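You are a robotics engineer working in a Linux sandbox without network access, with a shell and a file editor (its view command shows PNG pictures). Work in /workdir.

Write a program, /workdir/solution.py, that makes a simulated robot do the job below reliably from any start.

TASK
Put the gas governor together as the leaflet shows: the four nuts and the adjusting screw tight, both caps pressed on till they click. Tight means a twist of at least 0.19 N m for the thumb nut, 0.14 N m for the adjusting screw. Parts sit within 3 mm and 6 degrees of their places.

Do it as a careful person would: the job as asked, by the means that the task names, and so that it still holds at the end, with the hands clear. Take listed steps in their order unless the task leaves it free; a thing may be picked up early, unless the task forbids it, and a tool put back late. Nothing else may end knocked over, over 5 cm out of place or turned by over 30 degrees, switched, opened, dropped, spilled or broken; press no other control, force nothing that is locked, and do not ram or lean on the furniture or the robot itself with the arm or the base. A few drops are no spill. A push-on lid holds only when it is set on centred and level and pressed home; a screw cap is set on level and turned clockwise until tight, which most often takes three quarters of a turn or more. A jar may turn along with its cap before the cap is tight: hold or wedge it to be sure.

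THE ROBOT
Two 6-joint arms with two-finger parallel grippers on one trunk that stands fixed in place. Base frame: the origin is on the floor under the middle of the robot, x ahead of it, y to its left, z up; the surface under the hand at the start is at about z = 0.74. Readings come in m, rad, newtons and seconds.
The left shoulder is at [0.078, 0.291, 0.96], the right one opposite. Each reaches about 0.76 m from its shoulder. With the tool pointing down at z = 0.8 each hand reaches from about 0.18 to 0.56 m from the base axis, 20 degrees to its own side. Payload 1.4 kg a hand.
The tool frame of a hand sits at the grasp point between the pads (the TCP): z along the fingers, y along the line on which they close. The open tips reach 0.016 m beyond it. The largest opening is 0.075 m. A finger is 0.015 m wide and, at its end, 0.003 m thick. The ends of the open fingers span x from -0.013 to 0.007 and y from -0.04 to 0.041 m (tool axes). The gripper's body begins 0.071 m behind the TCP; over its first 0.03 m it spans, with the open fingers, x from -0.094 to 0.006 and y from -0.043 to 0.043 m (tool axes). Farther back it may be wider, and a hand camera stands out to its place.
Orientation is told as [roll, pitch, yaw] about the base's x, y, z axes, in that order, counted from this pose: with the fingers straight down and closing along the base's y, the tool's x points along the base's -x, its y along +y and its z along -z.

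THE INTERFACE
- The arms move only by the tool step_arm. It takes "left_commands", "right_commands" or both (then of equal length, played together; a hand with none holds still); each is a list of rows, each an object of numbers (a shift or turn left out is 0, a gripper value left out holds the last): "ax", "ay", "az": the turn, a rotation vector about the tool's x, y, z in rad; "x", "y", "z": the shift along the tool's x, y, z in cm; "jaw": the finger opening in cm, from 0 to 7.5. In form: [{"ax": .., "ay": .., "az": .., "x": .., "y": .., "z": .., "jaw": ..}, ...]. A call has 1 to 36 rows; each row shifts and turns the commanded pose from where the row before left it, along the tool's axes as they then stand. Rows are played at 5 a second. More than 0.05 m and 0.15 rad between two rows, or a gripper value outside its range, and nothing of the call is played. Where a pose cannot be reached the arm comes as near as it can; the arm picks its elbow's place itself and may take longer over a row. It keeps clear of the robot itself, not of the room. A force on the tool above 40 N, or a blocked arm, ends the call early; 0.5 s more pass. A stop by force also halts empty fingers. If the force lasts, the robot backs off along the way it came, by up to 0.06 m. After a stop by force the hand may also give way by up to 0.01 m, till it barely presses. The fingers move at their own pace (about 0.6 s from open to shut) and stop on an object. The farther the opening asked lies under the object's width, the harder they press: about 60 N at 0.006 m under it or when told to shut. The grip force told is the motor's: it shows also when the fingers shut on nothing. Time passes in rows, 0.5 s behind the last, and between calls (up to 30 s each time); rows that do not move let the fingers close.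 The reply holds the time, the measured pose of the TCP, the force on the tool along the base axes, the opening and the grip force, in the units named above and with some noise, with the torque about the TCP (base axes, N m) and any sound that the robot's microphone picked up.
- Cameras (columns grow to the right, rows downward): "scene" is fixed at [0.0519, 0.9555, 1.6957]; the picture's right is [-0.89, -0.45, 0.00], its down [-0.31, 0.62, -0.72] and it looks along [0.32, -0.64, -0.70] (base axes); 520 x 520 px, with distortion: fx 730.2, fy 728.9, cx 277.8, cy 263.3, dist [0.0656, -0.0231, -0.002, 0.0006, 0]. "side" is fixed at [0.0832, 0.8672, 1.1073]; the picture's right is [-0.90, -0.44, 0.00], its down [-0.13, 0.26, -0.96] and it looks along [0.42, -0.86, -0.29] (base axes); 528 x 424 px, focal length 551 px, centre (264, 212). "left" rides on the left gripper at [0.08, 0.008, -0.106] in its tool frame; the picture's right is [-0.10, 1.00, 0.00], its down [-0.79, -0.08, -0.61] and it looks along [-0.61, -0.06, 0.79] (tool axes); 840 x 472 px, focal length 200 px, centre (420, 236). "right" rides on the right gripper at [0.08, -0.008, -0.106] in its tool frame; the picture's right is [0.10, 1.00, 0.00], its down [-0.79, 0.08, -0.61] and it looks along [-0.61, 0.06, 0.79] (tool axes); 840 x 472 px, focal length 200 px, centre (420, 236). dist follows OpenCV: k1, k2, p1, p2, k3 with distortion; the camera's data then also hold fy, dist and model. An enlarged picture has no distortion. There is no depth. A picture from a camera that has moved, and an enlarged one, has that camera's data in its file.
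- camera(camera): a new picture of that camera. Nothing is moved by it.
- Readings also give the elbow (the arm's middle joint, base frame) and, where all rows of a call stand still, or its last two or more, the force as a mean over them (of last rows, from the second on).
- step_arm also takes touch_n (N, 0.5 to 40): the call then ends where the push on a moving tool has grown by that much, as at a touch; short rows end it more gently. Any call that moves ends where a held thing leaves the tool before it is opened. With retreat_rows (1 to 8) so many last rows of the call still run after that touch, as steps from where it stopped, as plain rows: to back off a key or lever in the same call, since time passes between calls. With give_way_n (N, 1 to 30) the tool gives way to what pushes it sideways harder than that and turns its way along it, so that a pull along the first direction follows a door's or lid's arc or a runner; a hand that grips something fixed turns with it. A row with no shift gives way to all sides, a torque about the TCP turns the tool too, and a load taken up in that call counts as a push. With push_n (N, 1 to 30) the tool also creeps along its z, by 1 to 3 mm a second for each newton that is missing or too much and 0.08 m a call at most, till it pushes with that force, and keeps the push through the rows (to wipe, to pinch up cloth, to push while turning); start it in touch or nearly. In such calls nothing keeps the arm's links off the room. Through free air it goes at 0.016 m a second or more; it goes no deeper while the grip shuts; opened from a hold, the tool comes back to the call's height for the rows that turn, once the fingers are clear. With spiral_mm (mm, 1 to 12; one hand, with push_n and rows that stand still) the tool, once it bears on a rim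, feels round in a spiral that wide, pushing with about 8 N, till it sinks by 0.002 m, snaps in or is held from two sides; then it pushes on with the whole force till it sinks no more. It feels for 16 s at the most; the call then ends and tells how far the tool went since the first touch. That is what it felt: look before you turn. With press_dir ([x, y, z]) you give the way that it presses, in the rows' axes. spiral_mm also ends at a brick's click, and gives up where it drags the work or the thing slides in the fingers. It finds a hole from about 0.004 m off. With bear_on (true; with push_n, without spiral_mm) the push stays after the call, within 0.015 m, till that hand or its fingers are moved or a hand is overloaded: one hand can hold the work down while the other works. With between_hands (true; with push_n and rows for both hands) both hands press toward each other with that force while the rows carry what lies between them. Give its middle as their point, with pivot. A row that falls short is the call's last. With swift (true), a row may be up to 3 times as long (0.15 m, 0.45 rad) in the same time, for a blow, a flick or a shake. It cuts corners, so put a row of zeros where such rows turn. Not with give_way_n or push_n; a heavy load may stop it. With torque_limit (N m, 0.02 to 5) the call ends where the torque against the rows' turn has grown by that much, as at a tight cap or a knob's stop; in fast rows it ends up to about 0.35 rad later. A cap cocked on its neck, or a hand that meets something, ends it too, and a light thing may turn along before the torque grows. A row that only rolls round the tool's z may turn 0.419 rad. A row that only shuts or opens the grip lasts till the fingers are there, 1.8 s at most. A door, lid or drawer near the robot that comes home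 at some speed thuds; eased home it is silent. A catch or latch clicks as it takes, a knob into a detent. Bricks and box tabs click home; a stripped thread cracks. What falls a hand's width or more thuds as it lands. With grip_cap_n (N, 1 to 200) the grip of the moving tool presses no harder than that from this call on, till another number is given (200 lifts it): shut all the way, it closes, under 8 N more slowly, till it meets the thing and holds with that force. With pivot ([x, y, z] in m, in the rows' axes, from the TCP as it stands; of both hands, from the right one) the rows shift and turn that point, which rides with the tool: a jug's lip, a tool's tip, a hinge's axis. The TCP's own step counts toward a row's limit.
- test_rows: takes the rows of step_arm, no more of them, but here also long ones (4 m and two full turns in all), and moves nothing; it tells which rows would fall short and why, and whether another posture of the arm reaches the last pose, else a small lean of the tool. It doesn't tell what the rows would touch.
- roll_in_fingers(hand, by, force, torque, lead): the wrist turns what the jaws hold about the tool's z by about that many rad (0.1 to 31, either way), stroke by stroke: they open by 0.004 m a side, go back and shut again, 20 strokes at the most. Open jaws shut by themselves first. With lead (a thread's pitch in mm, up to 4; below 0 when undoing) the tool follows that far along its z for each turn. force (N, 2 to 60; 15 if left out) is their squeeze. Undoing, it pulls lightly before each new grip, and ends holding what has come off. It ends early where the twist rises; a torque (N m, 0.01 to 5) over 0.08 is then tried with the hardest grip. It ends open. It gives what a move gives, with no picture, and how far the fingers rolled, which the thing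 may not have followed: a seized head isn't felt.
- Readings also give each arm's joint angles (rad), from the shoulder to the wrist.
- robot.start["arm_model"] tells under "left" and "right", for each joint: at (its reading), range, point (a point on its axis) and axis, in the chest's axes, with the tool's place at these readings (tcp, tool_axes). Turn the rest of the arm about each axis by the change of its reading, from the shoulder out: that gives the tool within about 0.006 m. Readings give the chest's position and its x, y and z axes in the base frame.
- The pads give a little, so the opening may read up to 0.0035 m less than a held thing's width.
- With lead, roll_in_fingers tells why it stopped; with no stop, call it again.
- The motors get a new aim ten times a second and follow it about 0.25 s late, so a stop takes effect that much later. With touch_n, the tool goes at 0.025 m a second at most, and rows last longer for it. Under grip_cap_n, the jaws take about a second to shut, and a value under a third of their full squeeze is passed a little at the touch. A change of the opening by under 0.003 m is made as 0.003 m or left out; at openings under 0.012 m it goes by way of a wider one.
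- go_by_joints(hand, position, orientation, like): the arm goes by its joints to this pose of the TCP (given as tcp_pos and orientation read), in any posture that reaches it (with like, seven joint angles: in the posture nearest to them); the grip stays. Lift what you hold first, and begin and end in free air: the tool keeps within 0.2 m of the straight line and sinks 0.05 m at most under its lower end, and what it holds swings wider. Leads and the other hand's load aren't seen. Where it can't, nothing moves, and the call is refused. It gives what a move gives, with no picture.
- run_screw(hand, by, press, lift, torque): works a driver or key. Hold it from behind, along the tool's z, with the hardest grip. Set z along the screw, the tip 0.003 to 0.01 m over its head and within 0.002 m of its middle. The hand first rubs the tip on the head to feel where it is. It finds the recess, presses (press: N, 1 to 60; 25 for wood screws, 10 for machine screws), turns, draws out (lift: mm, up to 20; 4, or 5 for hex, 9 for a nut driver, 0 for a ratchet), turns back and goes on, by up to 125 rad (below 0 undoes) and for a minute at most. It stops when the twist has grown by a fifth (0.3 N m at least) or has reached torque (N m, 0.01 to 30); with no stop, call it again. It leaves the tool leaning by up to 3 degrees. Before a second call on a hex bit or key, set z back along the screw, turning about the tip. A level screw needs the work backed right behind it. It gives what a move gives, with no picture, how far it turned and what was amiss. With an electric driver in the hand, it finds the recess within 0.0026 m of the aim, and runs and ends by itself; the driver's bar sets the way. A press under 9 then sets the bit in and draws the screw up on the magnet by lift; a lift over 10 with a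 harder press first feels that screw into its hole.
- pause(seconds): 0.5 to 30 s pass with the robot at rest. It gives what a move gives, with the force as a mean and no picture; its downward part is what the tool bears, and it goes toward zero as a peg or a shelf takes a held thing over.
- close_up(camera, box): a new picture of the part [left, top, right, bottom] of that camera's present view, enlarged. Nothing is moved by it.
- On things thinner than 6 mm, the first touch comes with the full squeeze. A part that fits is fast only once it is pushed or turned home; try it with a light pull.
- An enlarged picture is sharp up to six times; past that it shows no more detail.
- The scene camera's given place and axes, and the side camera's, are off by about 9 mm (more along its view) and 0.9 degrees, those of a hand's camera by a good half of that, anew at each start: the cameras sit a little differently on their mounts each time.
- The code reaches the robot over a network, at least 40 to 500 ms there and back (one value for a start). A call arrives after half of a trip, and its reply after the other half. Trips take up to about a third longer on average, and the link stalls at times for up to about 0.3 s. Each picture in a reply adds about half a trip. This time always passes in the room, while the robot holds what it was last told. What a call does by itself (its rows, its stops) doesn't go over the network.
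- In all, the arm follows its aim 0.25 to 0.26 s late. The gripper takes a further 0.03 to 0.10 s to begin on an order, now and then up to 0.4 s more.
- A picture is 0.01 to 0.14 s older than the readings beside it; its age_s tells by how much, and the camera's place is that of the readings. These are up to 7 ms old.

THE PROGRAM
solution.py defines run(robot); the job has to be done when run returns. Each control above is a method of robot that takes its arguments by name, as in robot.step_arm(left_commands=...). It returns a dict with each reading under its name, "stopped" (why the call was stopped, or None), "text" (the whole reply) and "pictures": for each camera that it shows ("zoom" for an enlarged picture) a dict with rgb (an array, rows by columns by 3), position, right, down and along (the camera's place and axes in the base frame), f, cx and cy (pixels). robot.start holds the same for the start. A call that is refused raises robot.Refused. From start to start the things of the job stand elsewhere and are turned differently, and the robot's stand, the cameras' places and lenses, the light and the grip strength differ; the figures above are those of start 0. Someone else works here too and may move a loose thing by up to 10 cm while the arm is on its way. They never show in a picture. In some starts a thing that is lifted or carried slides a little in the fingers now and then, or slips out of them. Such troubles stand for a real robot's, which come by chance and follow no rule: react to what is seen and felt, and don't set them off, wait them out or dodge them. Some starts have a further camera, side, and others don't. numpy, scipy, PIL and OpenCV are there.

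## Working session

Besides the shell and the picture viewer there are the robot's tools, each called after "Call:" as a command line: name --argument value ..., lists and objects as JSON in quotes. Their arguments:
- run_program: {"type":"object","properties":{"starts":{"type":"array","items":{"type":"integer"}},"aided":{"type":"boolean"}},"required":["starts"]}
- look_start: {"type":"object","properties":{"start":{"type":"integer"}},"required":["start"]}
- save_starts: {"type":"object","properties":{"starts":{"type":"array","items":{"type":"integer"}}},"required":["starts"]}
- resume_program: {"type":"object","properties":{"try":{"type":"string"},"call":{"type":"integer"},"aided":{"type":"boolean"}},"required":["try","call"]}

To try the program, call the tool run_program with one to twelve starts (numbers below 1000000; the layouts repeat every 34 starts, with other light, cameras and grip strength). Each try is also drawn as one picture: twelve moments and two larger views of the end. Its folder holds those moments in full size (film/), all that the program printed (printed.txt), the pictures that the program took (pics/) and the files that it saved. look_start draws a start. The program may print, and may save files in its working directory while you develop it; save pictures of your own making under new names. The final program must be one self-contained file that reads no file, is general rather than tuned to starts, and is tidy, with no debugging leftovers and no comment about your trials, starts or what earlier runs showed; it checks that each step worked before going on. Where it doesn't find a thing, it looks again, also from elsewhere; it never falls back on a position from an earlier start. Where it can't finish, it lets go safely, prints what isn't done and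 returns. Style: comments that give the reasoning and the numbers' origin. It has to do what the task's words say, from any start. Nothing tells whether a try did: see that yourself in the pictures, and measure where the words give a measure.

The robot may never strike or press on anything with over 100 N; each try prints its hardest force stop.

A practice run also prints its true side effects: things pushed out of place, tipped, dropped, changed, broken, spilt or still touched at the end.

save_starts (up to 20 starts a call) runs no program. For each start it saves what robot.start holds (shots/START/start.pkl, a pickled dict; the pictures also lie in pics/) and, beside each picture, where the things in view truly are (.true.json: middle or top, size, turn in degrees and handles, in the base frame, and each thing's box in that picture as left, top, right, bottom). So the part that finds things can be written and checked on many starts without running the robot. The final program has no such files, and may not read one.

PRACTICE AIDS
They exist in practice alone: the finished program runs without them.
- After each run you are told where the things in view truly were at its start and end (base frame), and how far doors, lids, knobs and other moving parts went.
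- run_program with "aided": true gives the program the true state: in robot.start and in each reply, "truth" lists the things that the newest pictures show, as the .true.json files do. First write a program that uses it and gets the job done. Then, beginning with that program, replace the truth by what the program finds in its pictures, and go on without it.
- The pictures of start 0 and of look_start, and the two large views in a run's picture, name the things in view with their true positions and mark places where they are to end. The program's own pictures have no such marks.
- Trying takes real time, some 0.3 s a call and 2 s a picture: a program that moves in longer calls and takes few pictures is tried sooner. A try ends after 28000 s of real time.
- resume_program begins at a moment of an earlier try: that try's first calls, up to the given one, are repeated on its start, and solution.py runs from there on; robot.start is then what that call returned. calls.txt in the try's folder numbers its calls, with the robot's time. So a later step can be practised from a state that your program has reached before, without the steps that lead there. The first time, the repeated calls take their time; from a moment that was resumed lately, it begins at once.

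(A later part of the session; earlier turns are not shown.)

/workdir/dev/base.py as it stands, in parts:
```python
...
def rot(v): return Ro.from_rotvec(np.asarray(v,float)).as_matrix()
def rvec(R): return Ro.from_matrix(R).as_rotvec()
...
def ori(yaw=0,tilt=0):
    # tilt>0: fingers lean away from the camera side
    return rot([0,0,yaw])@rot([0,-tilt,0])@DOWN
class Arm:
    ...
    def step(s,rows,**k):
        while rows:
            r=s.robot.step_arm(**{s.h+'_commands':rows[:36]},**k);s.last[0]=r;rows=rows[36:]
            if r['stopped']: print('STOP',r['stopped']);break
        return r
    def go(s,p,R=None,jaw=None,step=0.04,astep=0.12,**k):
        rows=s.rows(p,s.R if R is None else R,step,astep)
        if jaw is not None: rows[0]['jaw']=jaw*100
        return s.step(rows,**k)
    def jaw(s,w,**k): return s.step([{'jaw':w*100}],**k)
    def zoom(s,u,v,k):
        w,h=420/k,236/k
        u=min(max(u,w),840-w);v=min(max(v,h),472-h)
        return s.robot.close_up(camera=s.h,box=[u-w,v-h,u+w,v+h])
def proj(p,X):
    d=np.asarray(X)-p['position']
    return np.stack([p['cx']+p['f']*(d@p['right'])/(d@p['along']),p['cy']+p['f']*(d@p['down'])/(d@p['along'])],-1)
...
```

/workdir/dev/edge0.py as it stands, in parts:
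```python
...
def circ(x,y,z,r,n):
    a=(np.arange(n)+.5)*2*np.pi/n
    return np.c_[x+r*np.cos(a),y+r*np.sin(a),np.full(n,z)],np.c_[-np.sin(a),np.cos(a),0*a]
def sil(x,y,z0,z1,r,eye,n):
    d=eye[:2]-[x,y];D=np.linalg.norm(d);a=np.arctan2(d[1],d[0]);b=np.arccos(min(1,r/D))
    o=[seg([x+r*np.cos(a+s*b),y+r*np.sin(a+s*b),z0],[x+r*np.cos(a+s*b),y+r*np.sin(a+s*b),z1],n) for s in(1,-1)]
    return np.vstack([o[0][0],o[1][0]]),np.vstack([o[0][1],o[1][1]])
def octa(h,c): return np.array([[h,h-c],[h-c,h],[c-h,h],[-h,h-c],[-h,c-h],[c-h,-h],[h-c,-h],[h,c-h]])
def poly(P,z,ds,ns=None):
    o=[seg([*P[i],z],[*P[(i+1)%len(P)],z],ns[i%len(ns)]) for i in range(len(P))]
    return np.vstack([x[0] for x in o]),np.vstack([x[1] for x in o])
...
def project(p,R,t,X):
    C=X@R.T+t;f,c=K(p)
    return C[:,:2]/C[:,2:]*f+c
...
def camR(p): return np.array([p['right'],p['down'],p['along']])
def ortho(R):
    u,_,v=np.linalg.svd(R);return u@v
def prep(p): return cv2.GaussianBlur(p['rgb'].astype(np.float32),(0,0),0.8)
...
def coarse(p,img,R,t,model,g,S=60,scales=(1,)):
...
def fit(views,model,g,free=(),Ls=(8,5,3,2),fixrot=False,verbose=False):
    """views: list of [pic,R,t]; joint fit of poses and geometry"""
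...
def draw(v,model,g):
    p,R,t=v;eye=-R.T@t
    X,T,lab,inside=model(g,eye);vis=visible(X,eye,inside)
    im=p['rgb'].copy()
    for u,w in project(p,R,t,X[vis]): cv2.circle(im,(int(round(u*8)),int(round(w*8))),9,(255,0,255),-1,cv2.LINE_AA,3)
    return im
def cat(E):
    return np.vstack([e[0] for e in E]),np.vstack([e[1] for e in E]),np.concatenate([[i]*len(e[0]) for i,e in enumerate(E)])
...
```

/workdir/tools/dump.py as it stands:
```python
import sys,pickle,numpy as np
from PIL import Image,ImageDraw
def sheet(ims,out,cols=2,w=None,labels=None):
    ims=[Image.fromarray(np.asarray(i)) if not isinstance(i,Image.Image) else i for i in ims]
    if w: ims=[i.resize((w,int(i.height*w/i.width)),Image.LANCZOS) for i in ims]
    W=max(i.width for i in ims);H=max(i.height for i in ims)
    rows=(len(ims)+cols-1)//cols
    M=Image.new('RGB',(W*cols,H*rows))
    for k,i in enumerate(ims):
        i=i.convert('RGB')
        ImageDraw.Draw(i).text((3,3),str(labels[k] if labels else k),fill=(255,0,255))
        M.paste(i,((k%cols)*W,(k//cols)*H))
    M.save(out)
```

```bash
cd /workdir; cat >> dev/base.py <<'E'

class Kin:
    """zero-pose screw model from arm_model"""
    def __init__(s,start,hand):
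        m=start['arm_model'][hand];k=[0,1,3,4,5,6]
        P=np.array(m['point'])[k]+start['chest position'];A=np.array(m['axis'],float)[k]
        s.P=P;s.A=A/np.linalg.norm(A,axis=1)[:,None];s.q0=np.array(m['at'])[k];s.lim=np.array(m['range'])[k]
        s.T=np.array(m['tcp'])+start['chest position'];u,_,v=np.linalg.svd(np.array(m['tool_axes']).T);s.R=u@v
    def fk(s,q,full=False):
        R=np.eye(3);t=np.zeros(3);Ps=[];As=[]
        for i in range(6):
            Ps.append(R@s.P[i]+t);As.append(R@s.A[i])
            Ri=rot(s.A[i]*(q[i]-s.q0[i]));t=t+R@(s.P[i]-Ri@s.P[i]);R=R@Ri
        if full: return R@s.T+t,R@s.R,np.array(Ps),np.array(As)
        return R@s.T+t,R@s.R
    def ik(s,p,R,q):
        q=np.array(q,float)
        for it in range(40):
            t,Rt,Ps,As=s.fk(q,True)
            e=np.r_[p-t,0.2*rvec(R@Rt.T)]
            if np.linalg.norm(e)<1e-5: break
            J=np.r_[np.cross(As,t-Ps).T,0.2*As.T]
            dq=J.T@np.linalg.solve(J@J.T+1e-5*np.eye(6),e)
            q+=dq*min(1,0.4/abs(dq).max())
            q[2]=max(q[2],0.25)
        return q,np.linalg.norm(e),min((q-s.lim[:,0]).min(),(s.lim[:,1]-q).min())
E
cat > dev/m3.py <<'E'
import sys;sys.path[:0]=['/workdir/tools','/workdir/dev']
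from base import *
from scipy.optimize import least_squares
np.set_printoptions(precision=2,suppress=True,linewidth=170,floatmode='fixed')
s,d=pickle.load(open('runs/005_start0/data.pkl','rb'))
O=[o for o in pickle.load(open('dev/m2.pkl','rb')) if o[0]=='left']
K=Kin(s,'left')
for o in O[:3]:
    p,R=K.fk(o[1][[0,1,3,4,5,6]]);print((p-o[2])*1000,np.degrees(rvec(R@o[3].T)), o[3].T@(o[5]-o[2]*1000), (o[4]@o[3]).ravel()*100)
def res(x,use):
    x=x*use;r=[]
    for h,q,p,R,C0,p0,C,pos in O:
        q=q[[0,1,3,4,5,6]]
        pa,Ra=K.fk(q);pb,Rb=K.fk(q+np.radians(x[:6]))
        Rt=Rb@Ra.T@R;pt=(p+pb-pa)*1000
        Rt=rot(np.radians(x[6:9]))@Rt@rot(np.radians(x[9:12]))
        pt=pt+x[12:15]
        cam=pt+Rt@(R.T@(p0-p*1000)+x[15:18])
        pt=0
        Cm=(C0@R)@Rt.T
        r.append(np.r_[cam-pos,np.degrees(rvec(Cm.T@C))*8])
    return np.r_[np.ravel(r),x*0.05]
for name,use in [('joints+cam',[1]*6+[0]*3+[1]*9),('baserot+cam',[0]*6+[1]*12),('all',[1]*18)]:
    f=least_squares(res,np.zeros(18),args=(np.array(use),))
    r=f.fun[:-18].reshape(-1,6);print(name,f.x*use,'\n rms',r.std(0)/[1,1,1,8,8,8])
print(r/[1,1,1,8,8,8])
E
python3 dev/m3.py
```

```text
[ 0.23 -0.50 -0.02] [-0.08  0.01  0.06] [  79.60    6.67 -106.63] [ -9.81  99.52   0.06 -78.71  -7.72 -61.20 -60.90  -6.05  79.08]
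[-0.02 -0.10  0.21] [-0.05 -0.00 -0.11] [  79.98    7.40 -106.46] [ -9.81  99.52   0.02 -78.62  -7.74 -61.31 -61.01  -6.03  79.00]
[0.05 0.41 0.11] [ 0.05  0.00 -0.00] [  80.30    6.57 -106.73] [ -9.91  99.51  -0.24 -78.67  -7.98 -61.21 -60.93  -5.88  79.08]
joints+cam [ 0.51  0.07  0.58 -1.39  0.89 -3.87  0.00 -0.00 -0.00 -0.10 -0.13 -6.35 -2.50  4.12  3.21  1.37 -4.73  4.04] 
 rms [0.46 0.71 0.52 0.10 0.14 0.13]
baserot+cam [ 0.00 -0.00  0.00  0.00 -0.00  0.00  0.58 -1.13 -0.48 -0.05 -0.00 -2.48  0.04  1.83 -1.25  1.46 -1.36  3.09] 
 rms [0.53 0.89 0.90 0.05 0.12 0.15]
all [ 0.53  0.27  0.57 -0.91  0.55  3.10  0.06 -0.82 -0.00 -0.09 -0.04  0.58  0.09  4.28  4.69  1.34  0.60  4.60] 
 rms [0.51 0.70 0.61 0.05 0.12 0.13]
[[ 0.48  0.64 -0.22  0.01  0.02  0.12]
 [ 0.13  0.66 -0.31 -0.03  0.02  0.05]
 [-0.71 -0.96  0.30  0.04 -0.10 -0.12]
 [-0.42 -0.66 -0.11  0.04 -0.08 -0.07]
 [ 0.22  0.32 -0.19  0.08 -0.04  0.10]
 [-0.12  0.24 -0.03  0.02  0.02  0.10]
 [ 0.27  0.49  0.16 -0.04  0.01  0.16]
 [ 0.46  0.55 -0.09  0.03 -0.09  0.19]
 [-0.82 -1.01 -0.03 -0.01 -0.02 -0.17]
 [-0.39  0.05 -0.07 -0.06 -0.05 -0.29]
 [ 0.22  0.64  0.13 -0.02 -0.07  0.15]
 [ 0.15 -0.98 -0.83  0.07 -0.18 -0.04]
 [ 0.09  0.48 -0.33  0.04  0.01  0.13]
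 [-0.22  0.87  1.34  0.04  0.37  0.12]
 [-0.33 -0.26  0.05 -0.02 -0.05 -0.08]
 [-0.05 -0.22 -0.50  0.02 -0.07 -0.03]
 [ 0.15 -0.92 -0.96 -0.00 -0.27 -0.03]
 [-0.10  0.52 -0.73  0.00 -0.00  0.11]
 [-0.04  0.86 -0.62 -0.05 -0.12  0.13]
 [ 0.09 -1.16 -0.87  0.01  0.10 -0.20]
 [-1.00 -0.88  0.90 -0.09 -0.05 -0.11]
 [ 0.30  0.55  0.46 -0.08  0.01  0.13]
 [ 0.14 -0.13  0.75  0.07  0.08 -0.16]
 [ 1.04 -0.18  0.10  0.08  0.20 -0.09]
 [-0.32 -0.54  0.41  0.07  0.20 -0.11]
 [ 1.38  1.45  1.57 -0.03  0.11  0.11]
 [-0.58 -0.43 -0.27 -0.10  0.02 -0.10]]
```

```bash
cd /workdir; cat > dev/m4.py <<'E'
import sys,json;sys.path[:0]=['/workdir/tools','/workdir/dev']
from dump import *
from edge0 import *
from matplotlib.path import Path
E
python3 -c "import matplotlib; print(matplotlib.__version__)"; cat > dev/m4.py <<'E'
import sys,json,glob;sys.path[:0]=['/workdir/tools','/workdir/dev']
from dump import *
from edge0 import *
np.set_printoptions(precision=2,suppress=True,linewidth=170,floatmode='fixed')
s,d=pickle.load(open('runs/005_start0/data.pkl','rb'))
T={}
for t in s['truth']: T.setdefault(t['name'],[]).append(t)
def load(f):
    p=json.load(open(f[:-3]+'json'));p={k:np.array(v) if isinstance(v,list) else v for k,v in p.items()};p['rgb']=np.array(Image.open(f).convert('RGB'));return p
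Z=[load(f) for f in sorted(glob.glob('runs/003_start0/pics/*zoom.png'))][12:]
def inpoly(P,r,z):
    m=np.zeros(r.shape,bool)
    for (a,b),(c,e) in zip(P,np.roll(P,-1,0)):
        if b!=e: m^=((b>z)!=(e>z))&(r<a+(z-b)*(c-a)/(e-b))
    return m
def lathe(prof,plate=None):
    def model(g,eye):
        P=np.array([[g.get(a,a),g.get(b,b)] for a,b in prof],float);E=[]
        for i,(r,z) in enumerate(P):
            if prof[i][0]!=0:
                E.append(circ(0,0,z,r,48))
            if i and prof[i][0]==prof[i-1][0]!=0 and z>P[i-1,1]: E.append(sil(0,0,P[i-1,1],z,r,eye,10))
        if plate:
            O=octa(g['h'],g['c']);E+=[poly(O,g['t'],0,[3,24]),poly(O,0,0,[3,24])]
            for sx in(1,-1):
                for sy in(1,-1): E.append(circ(sx*g['s'],sy*g['s'],g['t'],g['hr'],16))
        def inside(x,y,z):
            r=np.hypot(x,y);e=.15
            m=inpoly(P,r+e,z+e)&inpoly(P,abs(r-e),z+e)
            if plate: m|=(abs(x)<g['h']-e)&(abs(y)<g['h']-e)&(abs(x)+abs(y)<2*g['h']-g['c']-e)&(z<g['t']-e)
            return m
        return (*cat(E),inside)
    return model
M={
'filter ring':(lathe([('ri',0),('R',0),('R','H'),('ri','H')]),dict(R=18,ri=14.4,H=33),['R']),
'valve spindle':(lathe([(0,'z0'),('R','z0'),('R','z1'),('rs','z1'),('rs','z2'),('rp','z2'),('rp','z3'),('rt','H'),(0,'H')]),dict(R=13.5,z0=2,z1=6,rs=6,z2=33,rp=4,z3=41.5,rt=2.5,H=44),['R','H']),
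'diaphragm':(lathe([(0,0),('R','t'),('R','z1'),('rb','z1'),('rb','z2'),('rt','H'),(0,'H')],True),dict(h=49.5,c=6,t=2,s=39,hr=4,R=12,z1=14,rb=7,z2=18,rt=5.5,H=19.5),['s','t']),
'spring':(lathe([('ri',1),('R',1),('R','H'),('ri','H')]),dict(R=12,ri=9,H=37),['R']),
'spring button':(lathe([(0,'z0'),('R','z0'),('R','z1'),('rt','H'),(0,'H')]),dict(R=13,z0=5,z1=13,rt=11.5,H=15),['R','H']),
'governor cover':(lathe([(0,0),('rc','t'),('R','z1'),('R','H'),('ri','H'),('ri',0)],True),dict(h=50,c=6,t=5,s=39,hr=3.5,rc=32,R=17,z1=19,ri=14,H=71),['h']),
'thumb nut':(lathe([('ri','z0'),('R','z0'),('R','z1'),('rt','H'),('ri','H')]),dict(R=12,z0=3,z1=12.3,rt=11.2,ri=3.5,H=13),['R','H']),
'adjusting screw':(lathe([(0,0),('R',0),('R','z0'),('rk','z0'),('rk','z1'),('rt','H'),(0,'H')]),dict(R=14,z0=10,rk=12,z1=24,rt=11,H=25),['R']),
'dust cap':(lathe([(0,0),('R',0),('R','z1'),('rt','H'),(0,'H')]),dict(R=21.5,z1=25,rt=20,H=27),['R']),
'test point cap':(lathe([(0,0),('R',0),('R','z1'),('rt','H'),(0,'H')]),dict(R=7.5,z1=15.5,rt=6,H=18),['R']),
}
ims=[]
for n,(model,g,fixed) in M.items():
    t0=T[n][1 if 'nut' in n else 0];Rb=rot([0,0,np.radians(t0['yaw'])]);pb=np.r_[np.array(t0['centre'][:2])*1000,740.]
    V=[]
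    for p in [x['pic'] for x in d if x['tag']==n and x['pic']['rgb'].mean()>20]+Z:
        C=ortho(camR(p));pos=p['position']*1000
        if p['rgb'].shape[1]==840:
            left=C[0,0]>0
            C=C@rot(np.radians([.58,-1.13,2.0] if left else [1.5,-.2,-1.6])).T;pos=pos+([-3.3,-3.3,-6] if left else [-3,10,-4])
        R=C@Rb;t=C@(pb-pos)
        if p['rgb'].shape[1]!=840:
            u=project(p,R,t,np.array([[0,0,t0['size'][2]*500.]]))[0]
            if np.linalg.norm(u-np.array(p['rgb'].shape[1::-1])/2)>12: continue
            if 'cover' in n and p['rgb'].shape[0]==520 or 'dust' in n and p['rgb'].shape[0]==520: continue
        t=coarse(p,prep(p),R,t,model,g,S=110,scales=np.arange(.96,1.041,.02) if p['rgb'].shape[1]==840 else (1,))
        V.append([p,R,t])
    fit(V,model,g,Ls=(10,8,6),fixrot=True)
    g=fit(V,model,g,free=[k for k in g if k not in fixed],Ls=(10,8,6,5,4,3,2,2),verbose=True,fixrot=n not in('diaphragm','governor cover'))
    print(n,{k:round(float(v),2) for k,v in g.items()})
    for v in V:
        im=draw(v,model,g);u=project(v[0],v[1],v[2],np.array([[0,0,t0['size'][2]*500.]]))[0].astype(int)
        S=190 if max(t0['size'])<.06 else 260
        im=np.pad(im,((300,300),(300,300),(0,0)))[u[1]+300-S:u[1]+300+S,u[0]+300-S:u[0]+300+S];ims.append(im)
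sheet(ims[:18],'view/a.png',6,320);sheet(ims[18:],'view/b.png',6,320)
E
python3 dev/m4.py
```

```text
[(133, 0.43), (119, 0.39), (130, 0.32)]
filter ring {'R': 18.0, 'ri': 14.04, 'H': 31.57}
[(270, 0.27), (219, 0.45), (286, 0.13), (287, 0.23)]
valve spindle {'R': 13.5, 'z0': 1.59, 'z1': 5.62, 'rs': 6.26, 'z2': 33.7, 'rp': 3.98, 'z3': 41.35, 'rt': 2.55, 'H': 44.0}
[(403, 0.24), (409, 0.29), (418, 0.13), (384, 0.21)]
diaphragm {'h': 49.53, 'c': 6.06, 't': 2.0, 's': 39.0, 'hr': 3.61, 'R': 13.39, 'z1': 13.94, 'rb': 7.9, 'z2': 18.29, 'rt': 6.54, 'H': 19.54}
[(136, 0.52), (122, 0.65), (133, 0.41), (135, 0.43)]
spring {'R': 12.0, 'ri': 8.78, 'H': 36.91}
[(134, 0.13), (108, 0.31), (111, 0.11), (115, 0.15)]
spring button {'R': 13.0, 'z0': 4.92, 'z1': 12.96, 'rt': 11.52, 'H': 15.0}
[(356, 0.14), (359, 0.14), (362, 0.14)]
governor cover {'h': 50.0, 'c': 6.07, 't': 5.75, 's': 38.88, 'hr': 3.38, 'rc': 34.79, 'R': 17.85, 'z1': 20.33, 'ri': 14.36, 'H': 70.12}
[(161, 0.23), (161, 0.31), (185, 0.31), (166, 0.39)]
thumb nut {'R': 12.0, 'z0': 4.05, 'z1': 13.05, 'rt': 11.98, 'ri': 3.15, 'H': 13.0}
[(191, 0.24), (174, 0.37), (195, 0.21), (216, 0.33)]
adjusting screw {'R': 14.0, 'z0': 8.95, 'rk': 11.87, 'z1': 21.51, 'rt': 10.8, 'H': 22.75}
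[(132, 0.43), (128, 0.34), (120, 0.12)]
dust cap {'R': 21.5, 'z1': 25.52, 'rt': 19.95, 'H': 27.06}
[(137, 0.25), (128, 0.45), (130, 0.09), (143, 0.14)]
test point cap {'R': 7.5, 'z1': 15.72, 'rt': 6.05, 'H': 17.85}Traceback (most recent call last):
  File "<string>", line 1, in <module>
    import matplotlib; print(matplotlib.__version__)
    ^^^^^^^^^^^^^^^^^
ModuleNotFoundError: No module named 'matplotlib'
```

View /workdir/view/a.png

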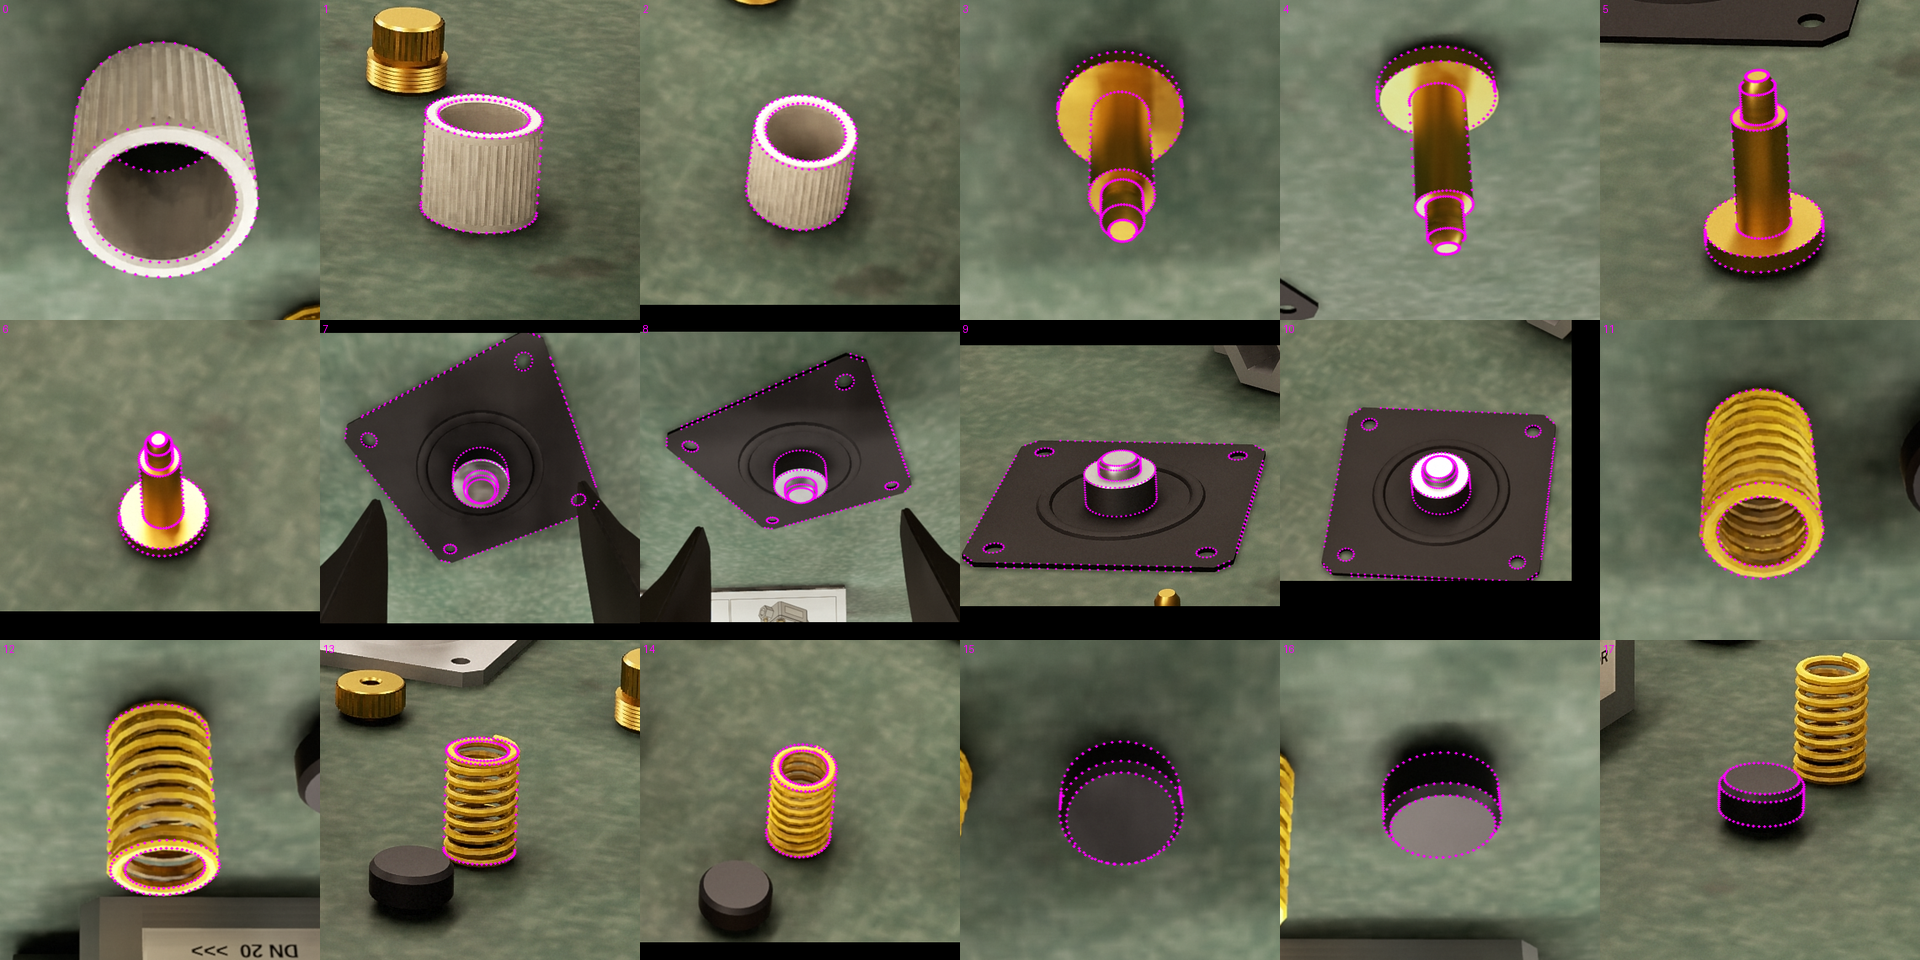

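View /workdir/view/b.png

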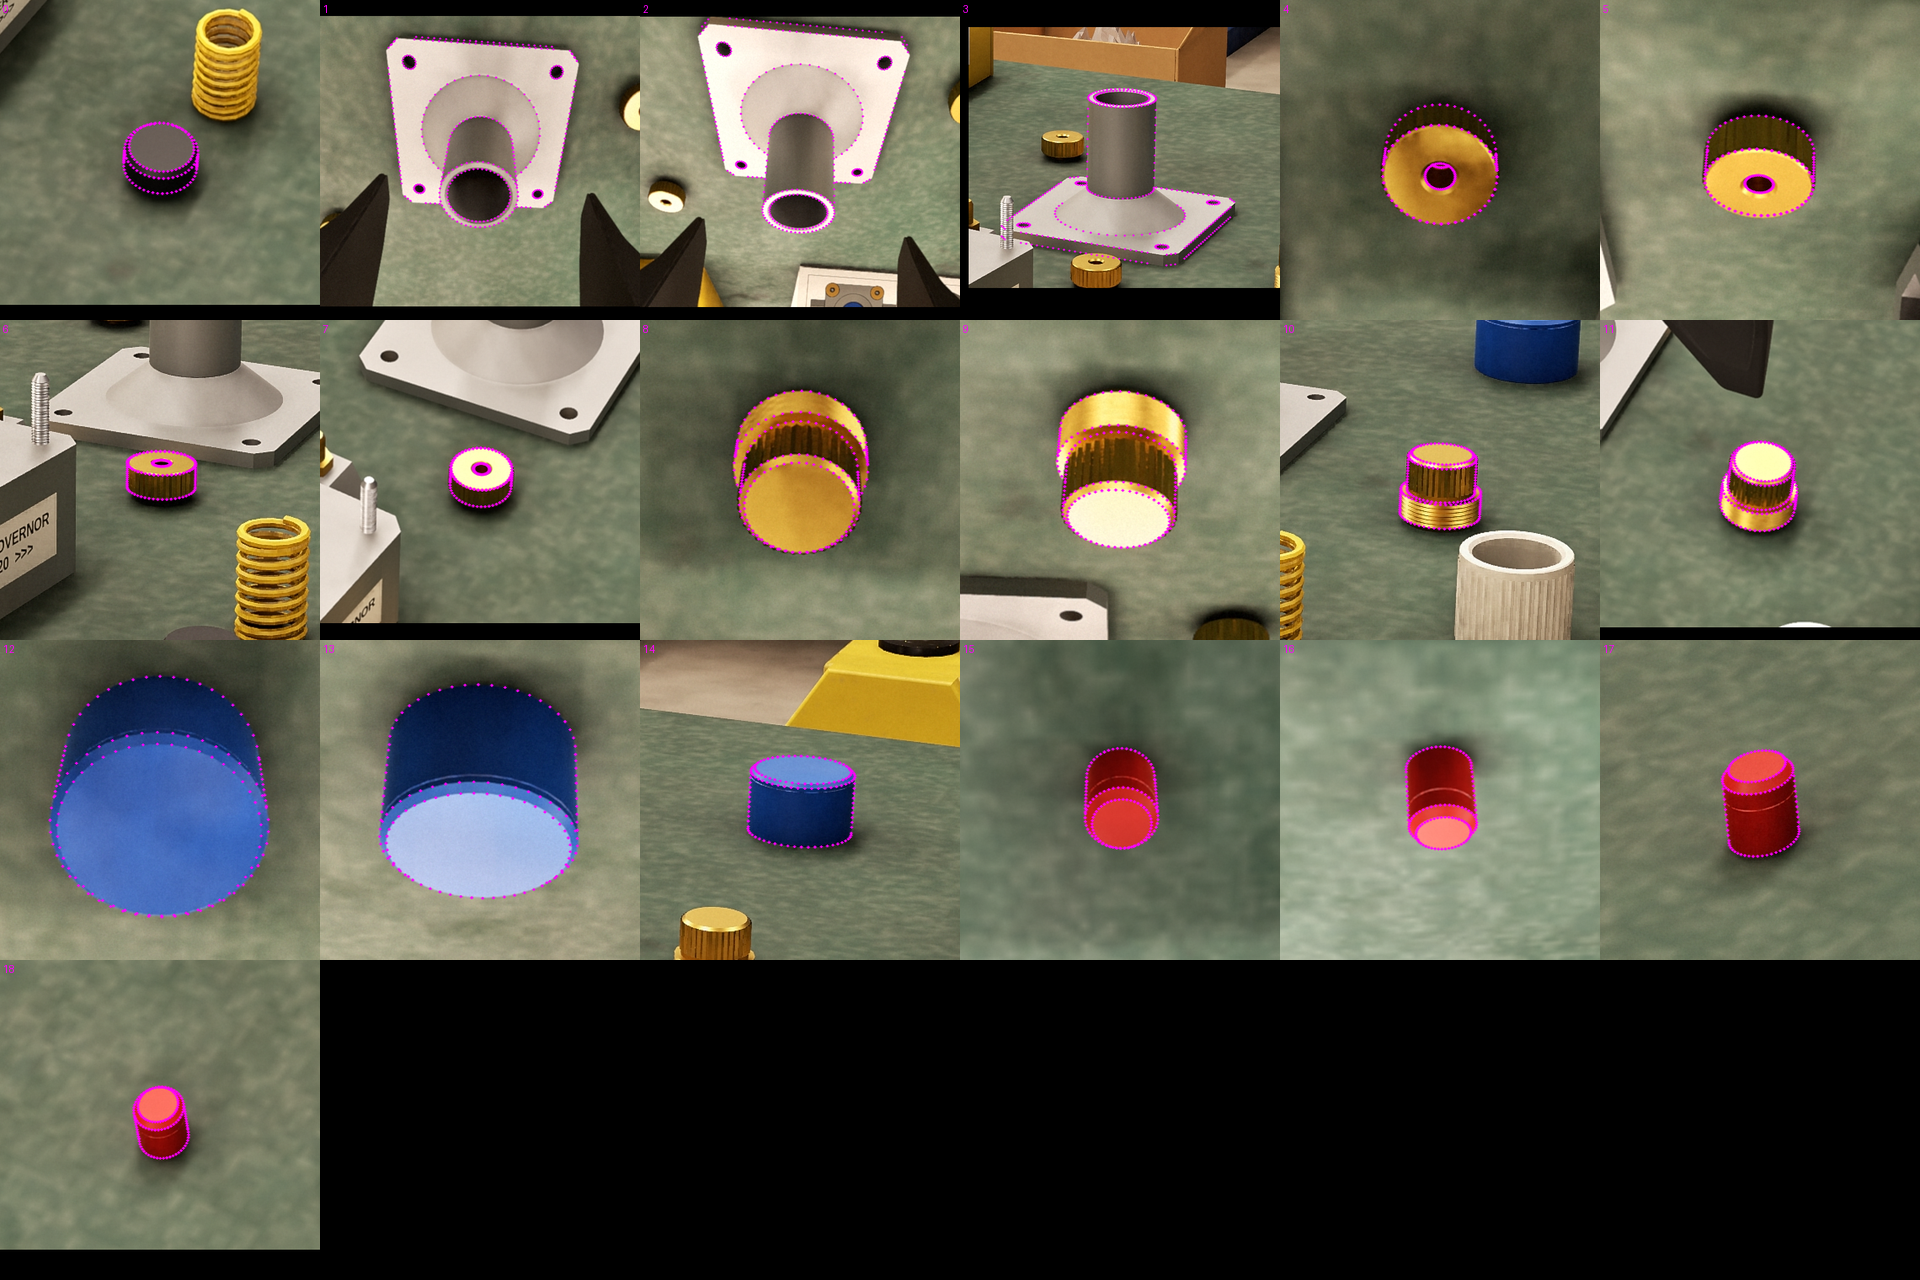

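```bash
cd /workdir; cat > solution.py <<'E'
import sys; sys.path.insert(0,'/workdir/dev')
from base import *
def run(robot):
    last=[robot.start];L=Arm(robot,'left',last);Rr=Arm(robot,'right',last)
    data=[]
    def fixed(cam,X,w,tag,a):
        p=robot.start['pictures'][cam];u,v=proj(p,X);h=w*p['rgb'].shape[0]/p['rgb'].shape[1]
        r=robot.close_up(camera=cam,box=[u-w,v-h,u+w,v+h])
        data.append(dict(tag=tag,hand=a.h,pic=r['pictures']['zoom'],p=a.p,R=a.R,q=a.q,open=a.opening))
    def shot(a,k,tag,v=236):
        r=a.zoom(420,v,k)
        data.append(dict(tag=tag,hand=a.h,pic=r['pictures']['zoom'],p=a.p,R=a.R,q=a.q,open=a.opening))
    a=L
    a.go([0.28,0.48,1.0],ori(-0.3))
    for yaw,w in [(0.47,0.03),(-1.1,0.03),(-0.3,0.05)]:
        a.go([0.28,0.48,0.98],ori(yaw),jaw=w);a.step([{}]*3)
        fixed('side',a.p+[0,0,0.02],80,'side',a)
        fixed('side',a.p+[0,0,0.08],200,'side',a)
    a.go([0.30,0.62,0.80],ori(0.47),jaw=0.075,step=0.03) if 0 else None
    for a,pos in [(L,[0.27,0.33,0.84]),(Rr,[0.25,-0.12,0.84])]:
        a.go(pos,ori(0,-0.1))
        for w in [0.075,0.06,0.045,0.03,0.015,0.0]:
            a.jaw(w);a.step([{}]*2);shot(a,3,'finger',260)
    pickle.dump((robot.start,data),open('data.pkl','wb'))
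E
```

```text
(no output)
```

Call:
run_program --starts '[0]' --aided true

```text
start 0: the program crashed; ended at 6 s after 5 calls; force stops 0; side effects: none; picture: runs/006_start0/film.png
truly, at the start (base frame, m): governor body middle [0.5, 0.113, 0.775], turned -97.0 degrees; filter ring middle [0.297, 0.059, 0.756], turned 43.0 degrees; valve spindle middle [0.408, 0.408, 0.762], turned 124.0 degrees; diaphragm middle [0.504, 0.297, 0.75], turned 113.0 degrees; spring middle [0.367, 0.097, 0.759], turned -91.0 degrees; spring button middle [0.373, 0.141, 0.747], turned -89.0 degrees; governor cover middle [0.47, -0.093, 0.775], turned -90.0 degrees; thumb nut middle [0.613, 0.149, 0.746], turned 26.0 degrees; thumb nut middle [0.446, -0.003, 0.746], turned 119.0 degrees; thumb nut middle [0.546, -0.19, 0.746], turned 40.0 degrees; thumb nut middle [0.622, 0.092, 0.746], turned 66.0 degrees; adjusting screw middle [0.351, -0.039, 0.752], turned 51.0 degrees; dust cap middle [0.37, -0.223, 0.753], turned -128.0 degrees; test point cap middle [0.483, 0.474, 0.749], turned 118.0 degrees
truly, at the end (base frame, m): governor body middle [0.5, 0.113, 0.775], turned -97.0 degrees; filter ring middle [0.297, 0.059, 0.756], turned 43.0 degrees; valve spindle middle [0.408, 0.408, 0.762], turned 124.0 degrees; diaphragm middle [0.504, 0.297, 0.75], turned 113.0 degrees; spring middle [0.367, 0.097, 0.759], turned -91.0 degrees; spring button middle [0.373, 0.141, 0.747], turned -89.0 degrees; governor cover middle [0.47, -0.093, 0.775], turned -90.0 degrees; thumb nut middle [0.613, 0.149, 0.746], turned 26.0 degrees; thumb nut middle [0.446, -0.003, 0.746], turned 119.0 degrees; thumb nut middle [0.546, -0.19, 0.746], turned 40.0 degrees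; thumb nut middle [0.622, 0.092, 0.746], turned 66.0 degrees; adjusting screw middle [0.351, -0.039, 0.752], turned 51.0 degrees; dust cap middle [0.37, -0.223, 0.753], turned -128.0 degrees; test point cap middle [0.483, 0.474, 0.749], turned 118.0 degrees; swirl disc middle [0.445, 0.72, 0.791], turned -90.0 degrees; swirl disc rest middle [0.445, 0.72, 0.745], turned -90.0 degrees
Traceback (most recent call last):
  File "solution.py", line 18, in run
    fixed('side',a.p+[0,0,0.08],200,'side',a)
    ~~~~~^^^^^^^^^^^^^^^^^^^^^^^^^^^^^^^^^^^^
  File "solution.py", line 8, in fixed
    r=robot.close_up(camera=cam,box=[u-w,v-h,u+w,v+h])
Refused: -51.861072956138884 is not a number from 0 to 424
```

```bash
cd /workdir; python3 - <<'E'
import sys;sys.path.insert(0,'tools')
from dump import *
s,d=pickle.load(open('runs/006_start0/data.pkl','rb'))
print([(i,x['tag'],x['open']) for i,x in enumerate(d)])
g=lambda a:(255*(a/255.)**0.55).astype(np.uint8)
I=[0,2,4,1,3,5];sheet([g(d[i]['pic']['rgb']) for i in I],'view/a.png',3,labels=I)
I=[6,9,11,12,15,17];sheet([g(d[i]['pic']['rgb']) for i in I],'view/b.png',2,labels=I)
E
```

```text
Traceback (most recent call last):
  File "<stdin>", line 3, in <module>
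FileNotFoundError: [Errno 2] No such file or directory: 'runs/006_start0/data.pkl'
```

View /workdir/view/a.png

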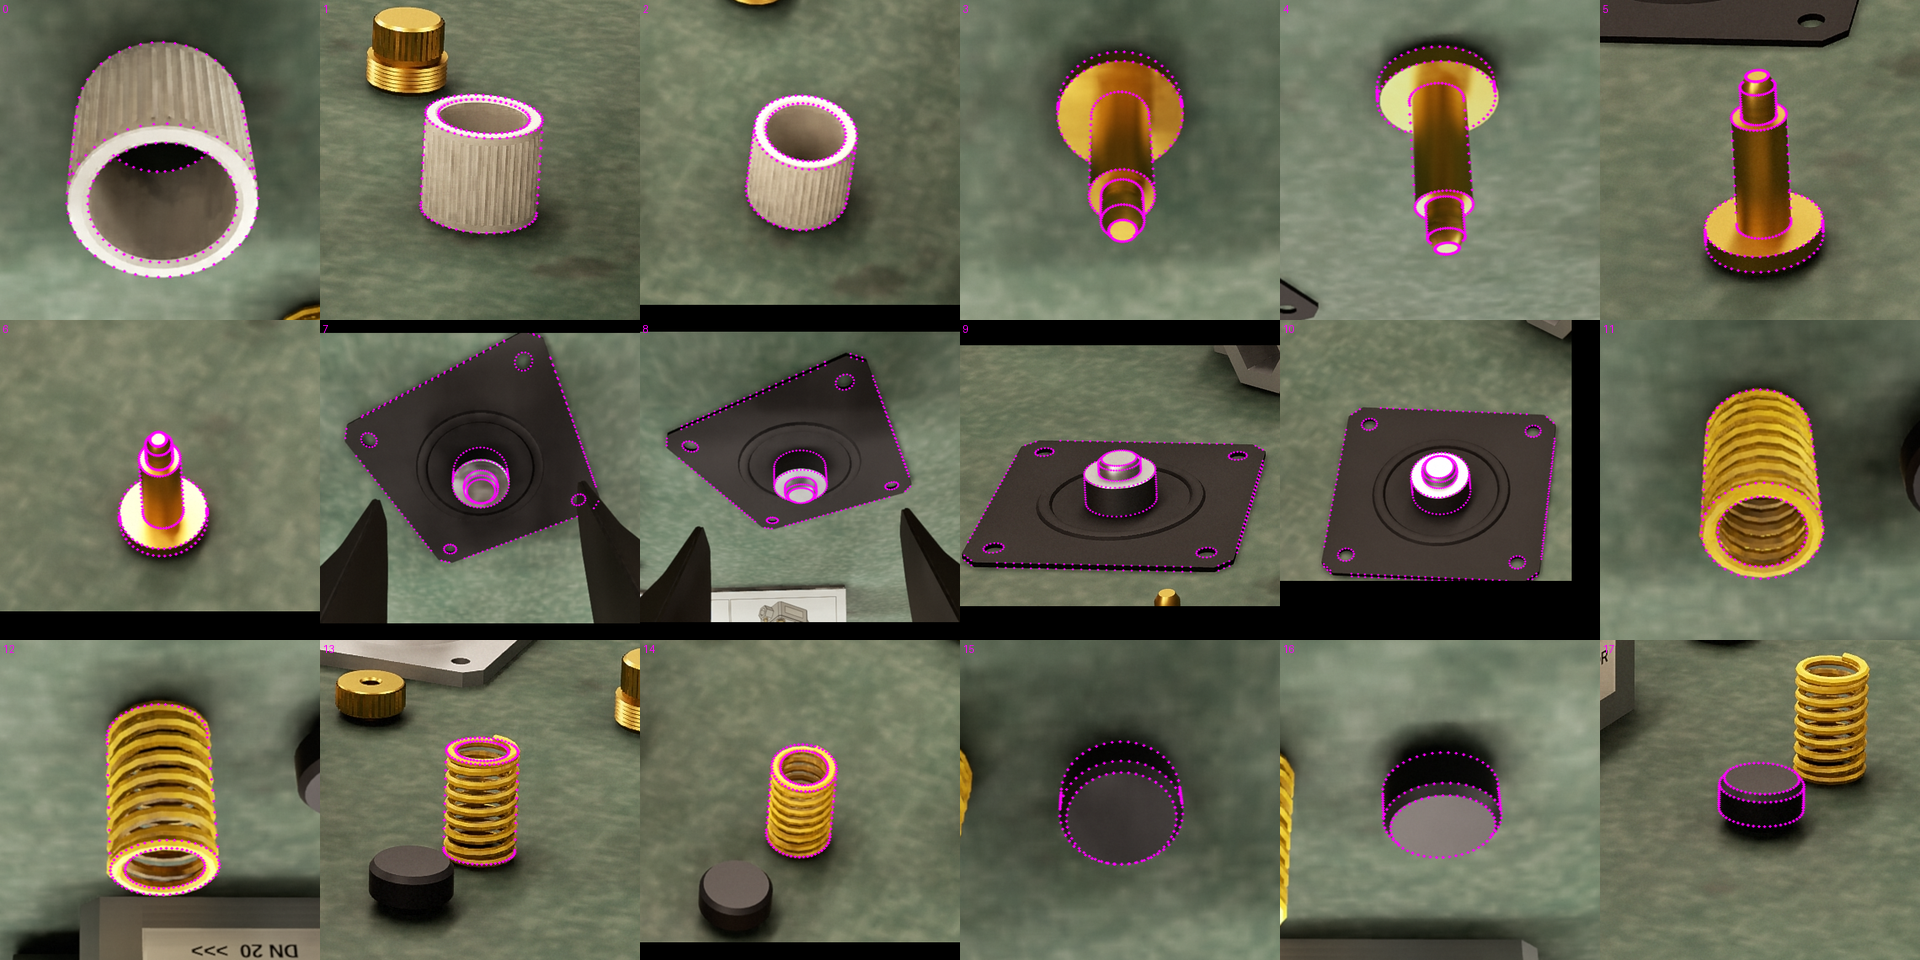

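View /workdir/view/b.png

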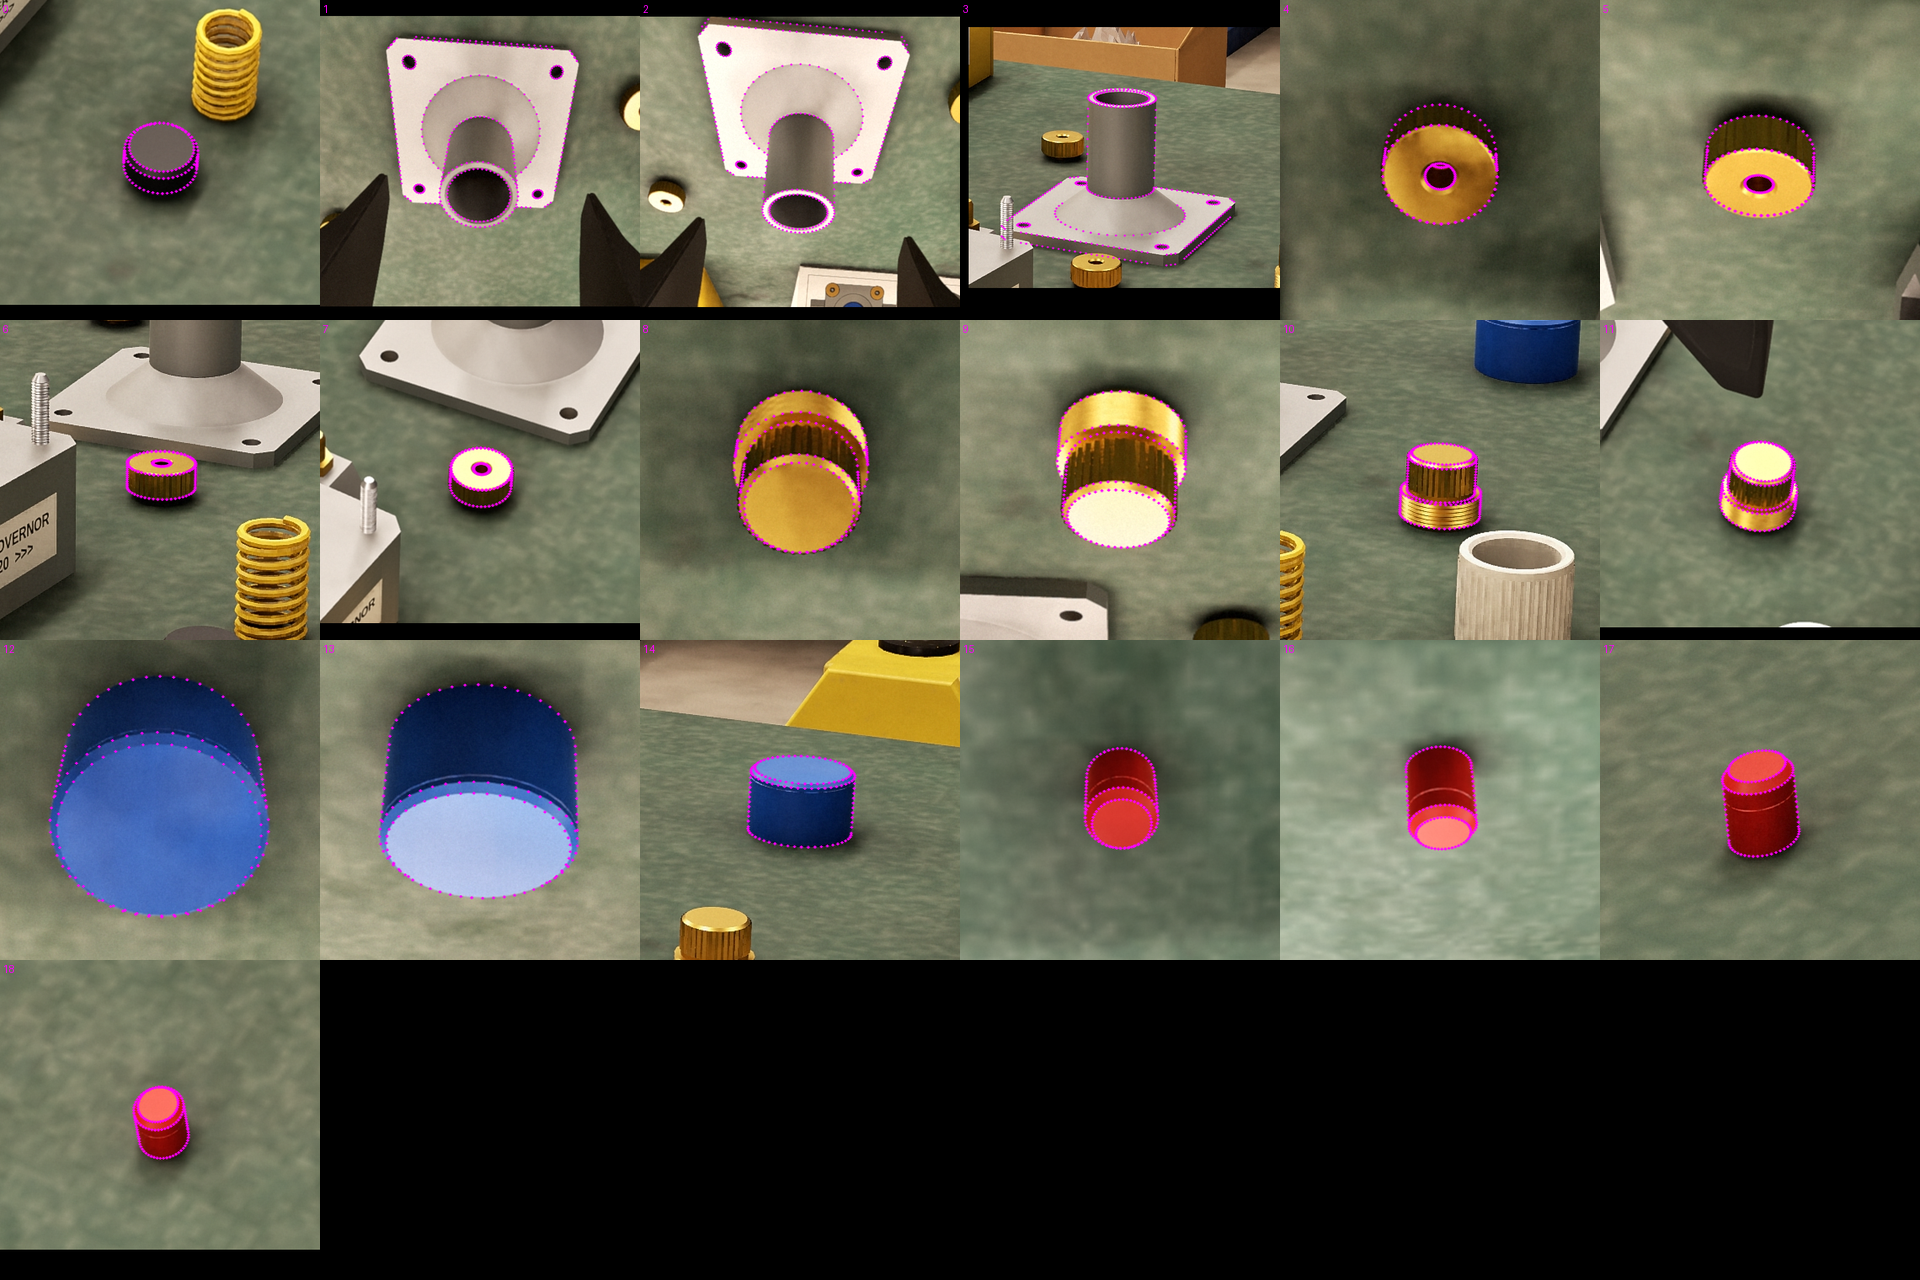

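```bash
cd /workdir; python3 - <<'E'
s=open('solution.py').read()
s=s.replace("        r=robot.close_up(camera=cam,box","        H,W=p['rgb'].shape[:2];u=min(max(u,w),W-w);v=min(max(v,h+.01),H-h)\n        r=robot.close_up(camera=cam,box")
open('solution.py','w').write(s)
E
```

```text
(no output)
```

Call:
run_program --starts '[0]' --aided true

```text
start 0: the program ran to its end; ended at 48 s after 51 calls; force stops 0; side effects: none; picture: runs/007_start0/film.png
truly, at the start (base frame, m): governor body middle [0.5, 0.113, 0.775], turned -97.0 degrees; filter ring middle [0.297, 0.059, 0.756], turned 43.0 degrees; valve spindle middle [0.408, 0.408, 0.762], turned 124.0 degrees; diaphragm middle [0.504, 0.297, 0.75], turned 113.0 degrees; spring middle [0.367, 0.097, 0.759], turned -91.0 degrees; spring button middle [0.373, 0.141, 0.747], turned -89.0 degrees; governor cover middle [0.47, -0.093, 0.775], turned -90.0 degrees; thumb nut middle [0.613, 0.149, 0.746], turned 26.0 degrees; thumb nut middle [0.446, -0.003, 0.746], turned 119.0 degrees; thumb nut middle [0.546, -0.19, 0.746], turned 40.0 degrees; thumb nut middle [0.622, 0.092, 0.746], turned 66.0 degrees; adjusting screw middle [0.351, -0.039, 0.752], turned 51.0 degrees; dust cap middle [0.37, -0.223, 0.753], turned -128.0 degrees; test point cap middle [0.483, 0.474, 0.749], turned 118.0 degrees
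truly, at the end (base frame, m): governor body middle [0.5, 0.113, 0.775], turned -97.0 degrees; filter ring middle [0.297, 0.059, 0.756], turned 43.0 degrees; valve spindle middle [0.408, 0.408, 0.762], turned 124.0 degrees; diaphragm middle [0.504, 0.297, 0.75], turned 113.0 degrees; spring middle [0.367, 0.097, 0.759], turned -91.0 degrees; spring button middle [0.373, 0.141, 0.747], turned -89.0 degrees; governor cover middle [0.47, -0.093, 0.775], turned -90.0 degrees; thumb nut middle [0.613, 0.149, 0.746], turned 26.0 degrees; thumb nut middle [0.446, -0.003, 0.746], turned 119.0 degrees; thumb nut middle [0.546, -0.19, 0.746], turned 40.0 degrees; thumb nut middle [0.622, 0.092, 0.746], turned 66.0 degrees; adjusting screw middle [0.351, -0.039, 0.752], turned 51.0 degrees; dust cap middle [0.37, -0.223, 0.753], turned -128.0 degrees; test point cap middle [0.483, 0.474, 0.749], turned 118.0 degrees; swirl disc middle [0.445, 0.72, 0.791], turned -90.0 degrees; swirl disc rest middle [0.445, 0.72, 0.745], turned -90.0 degrees
```

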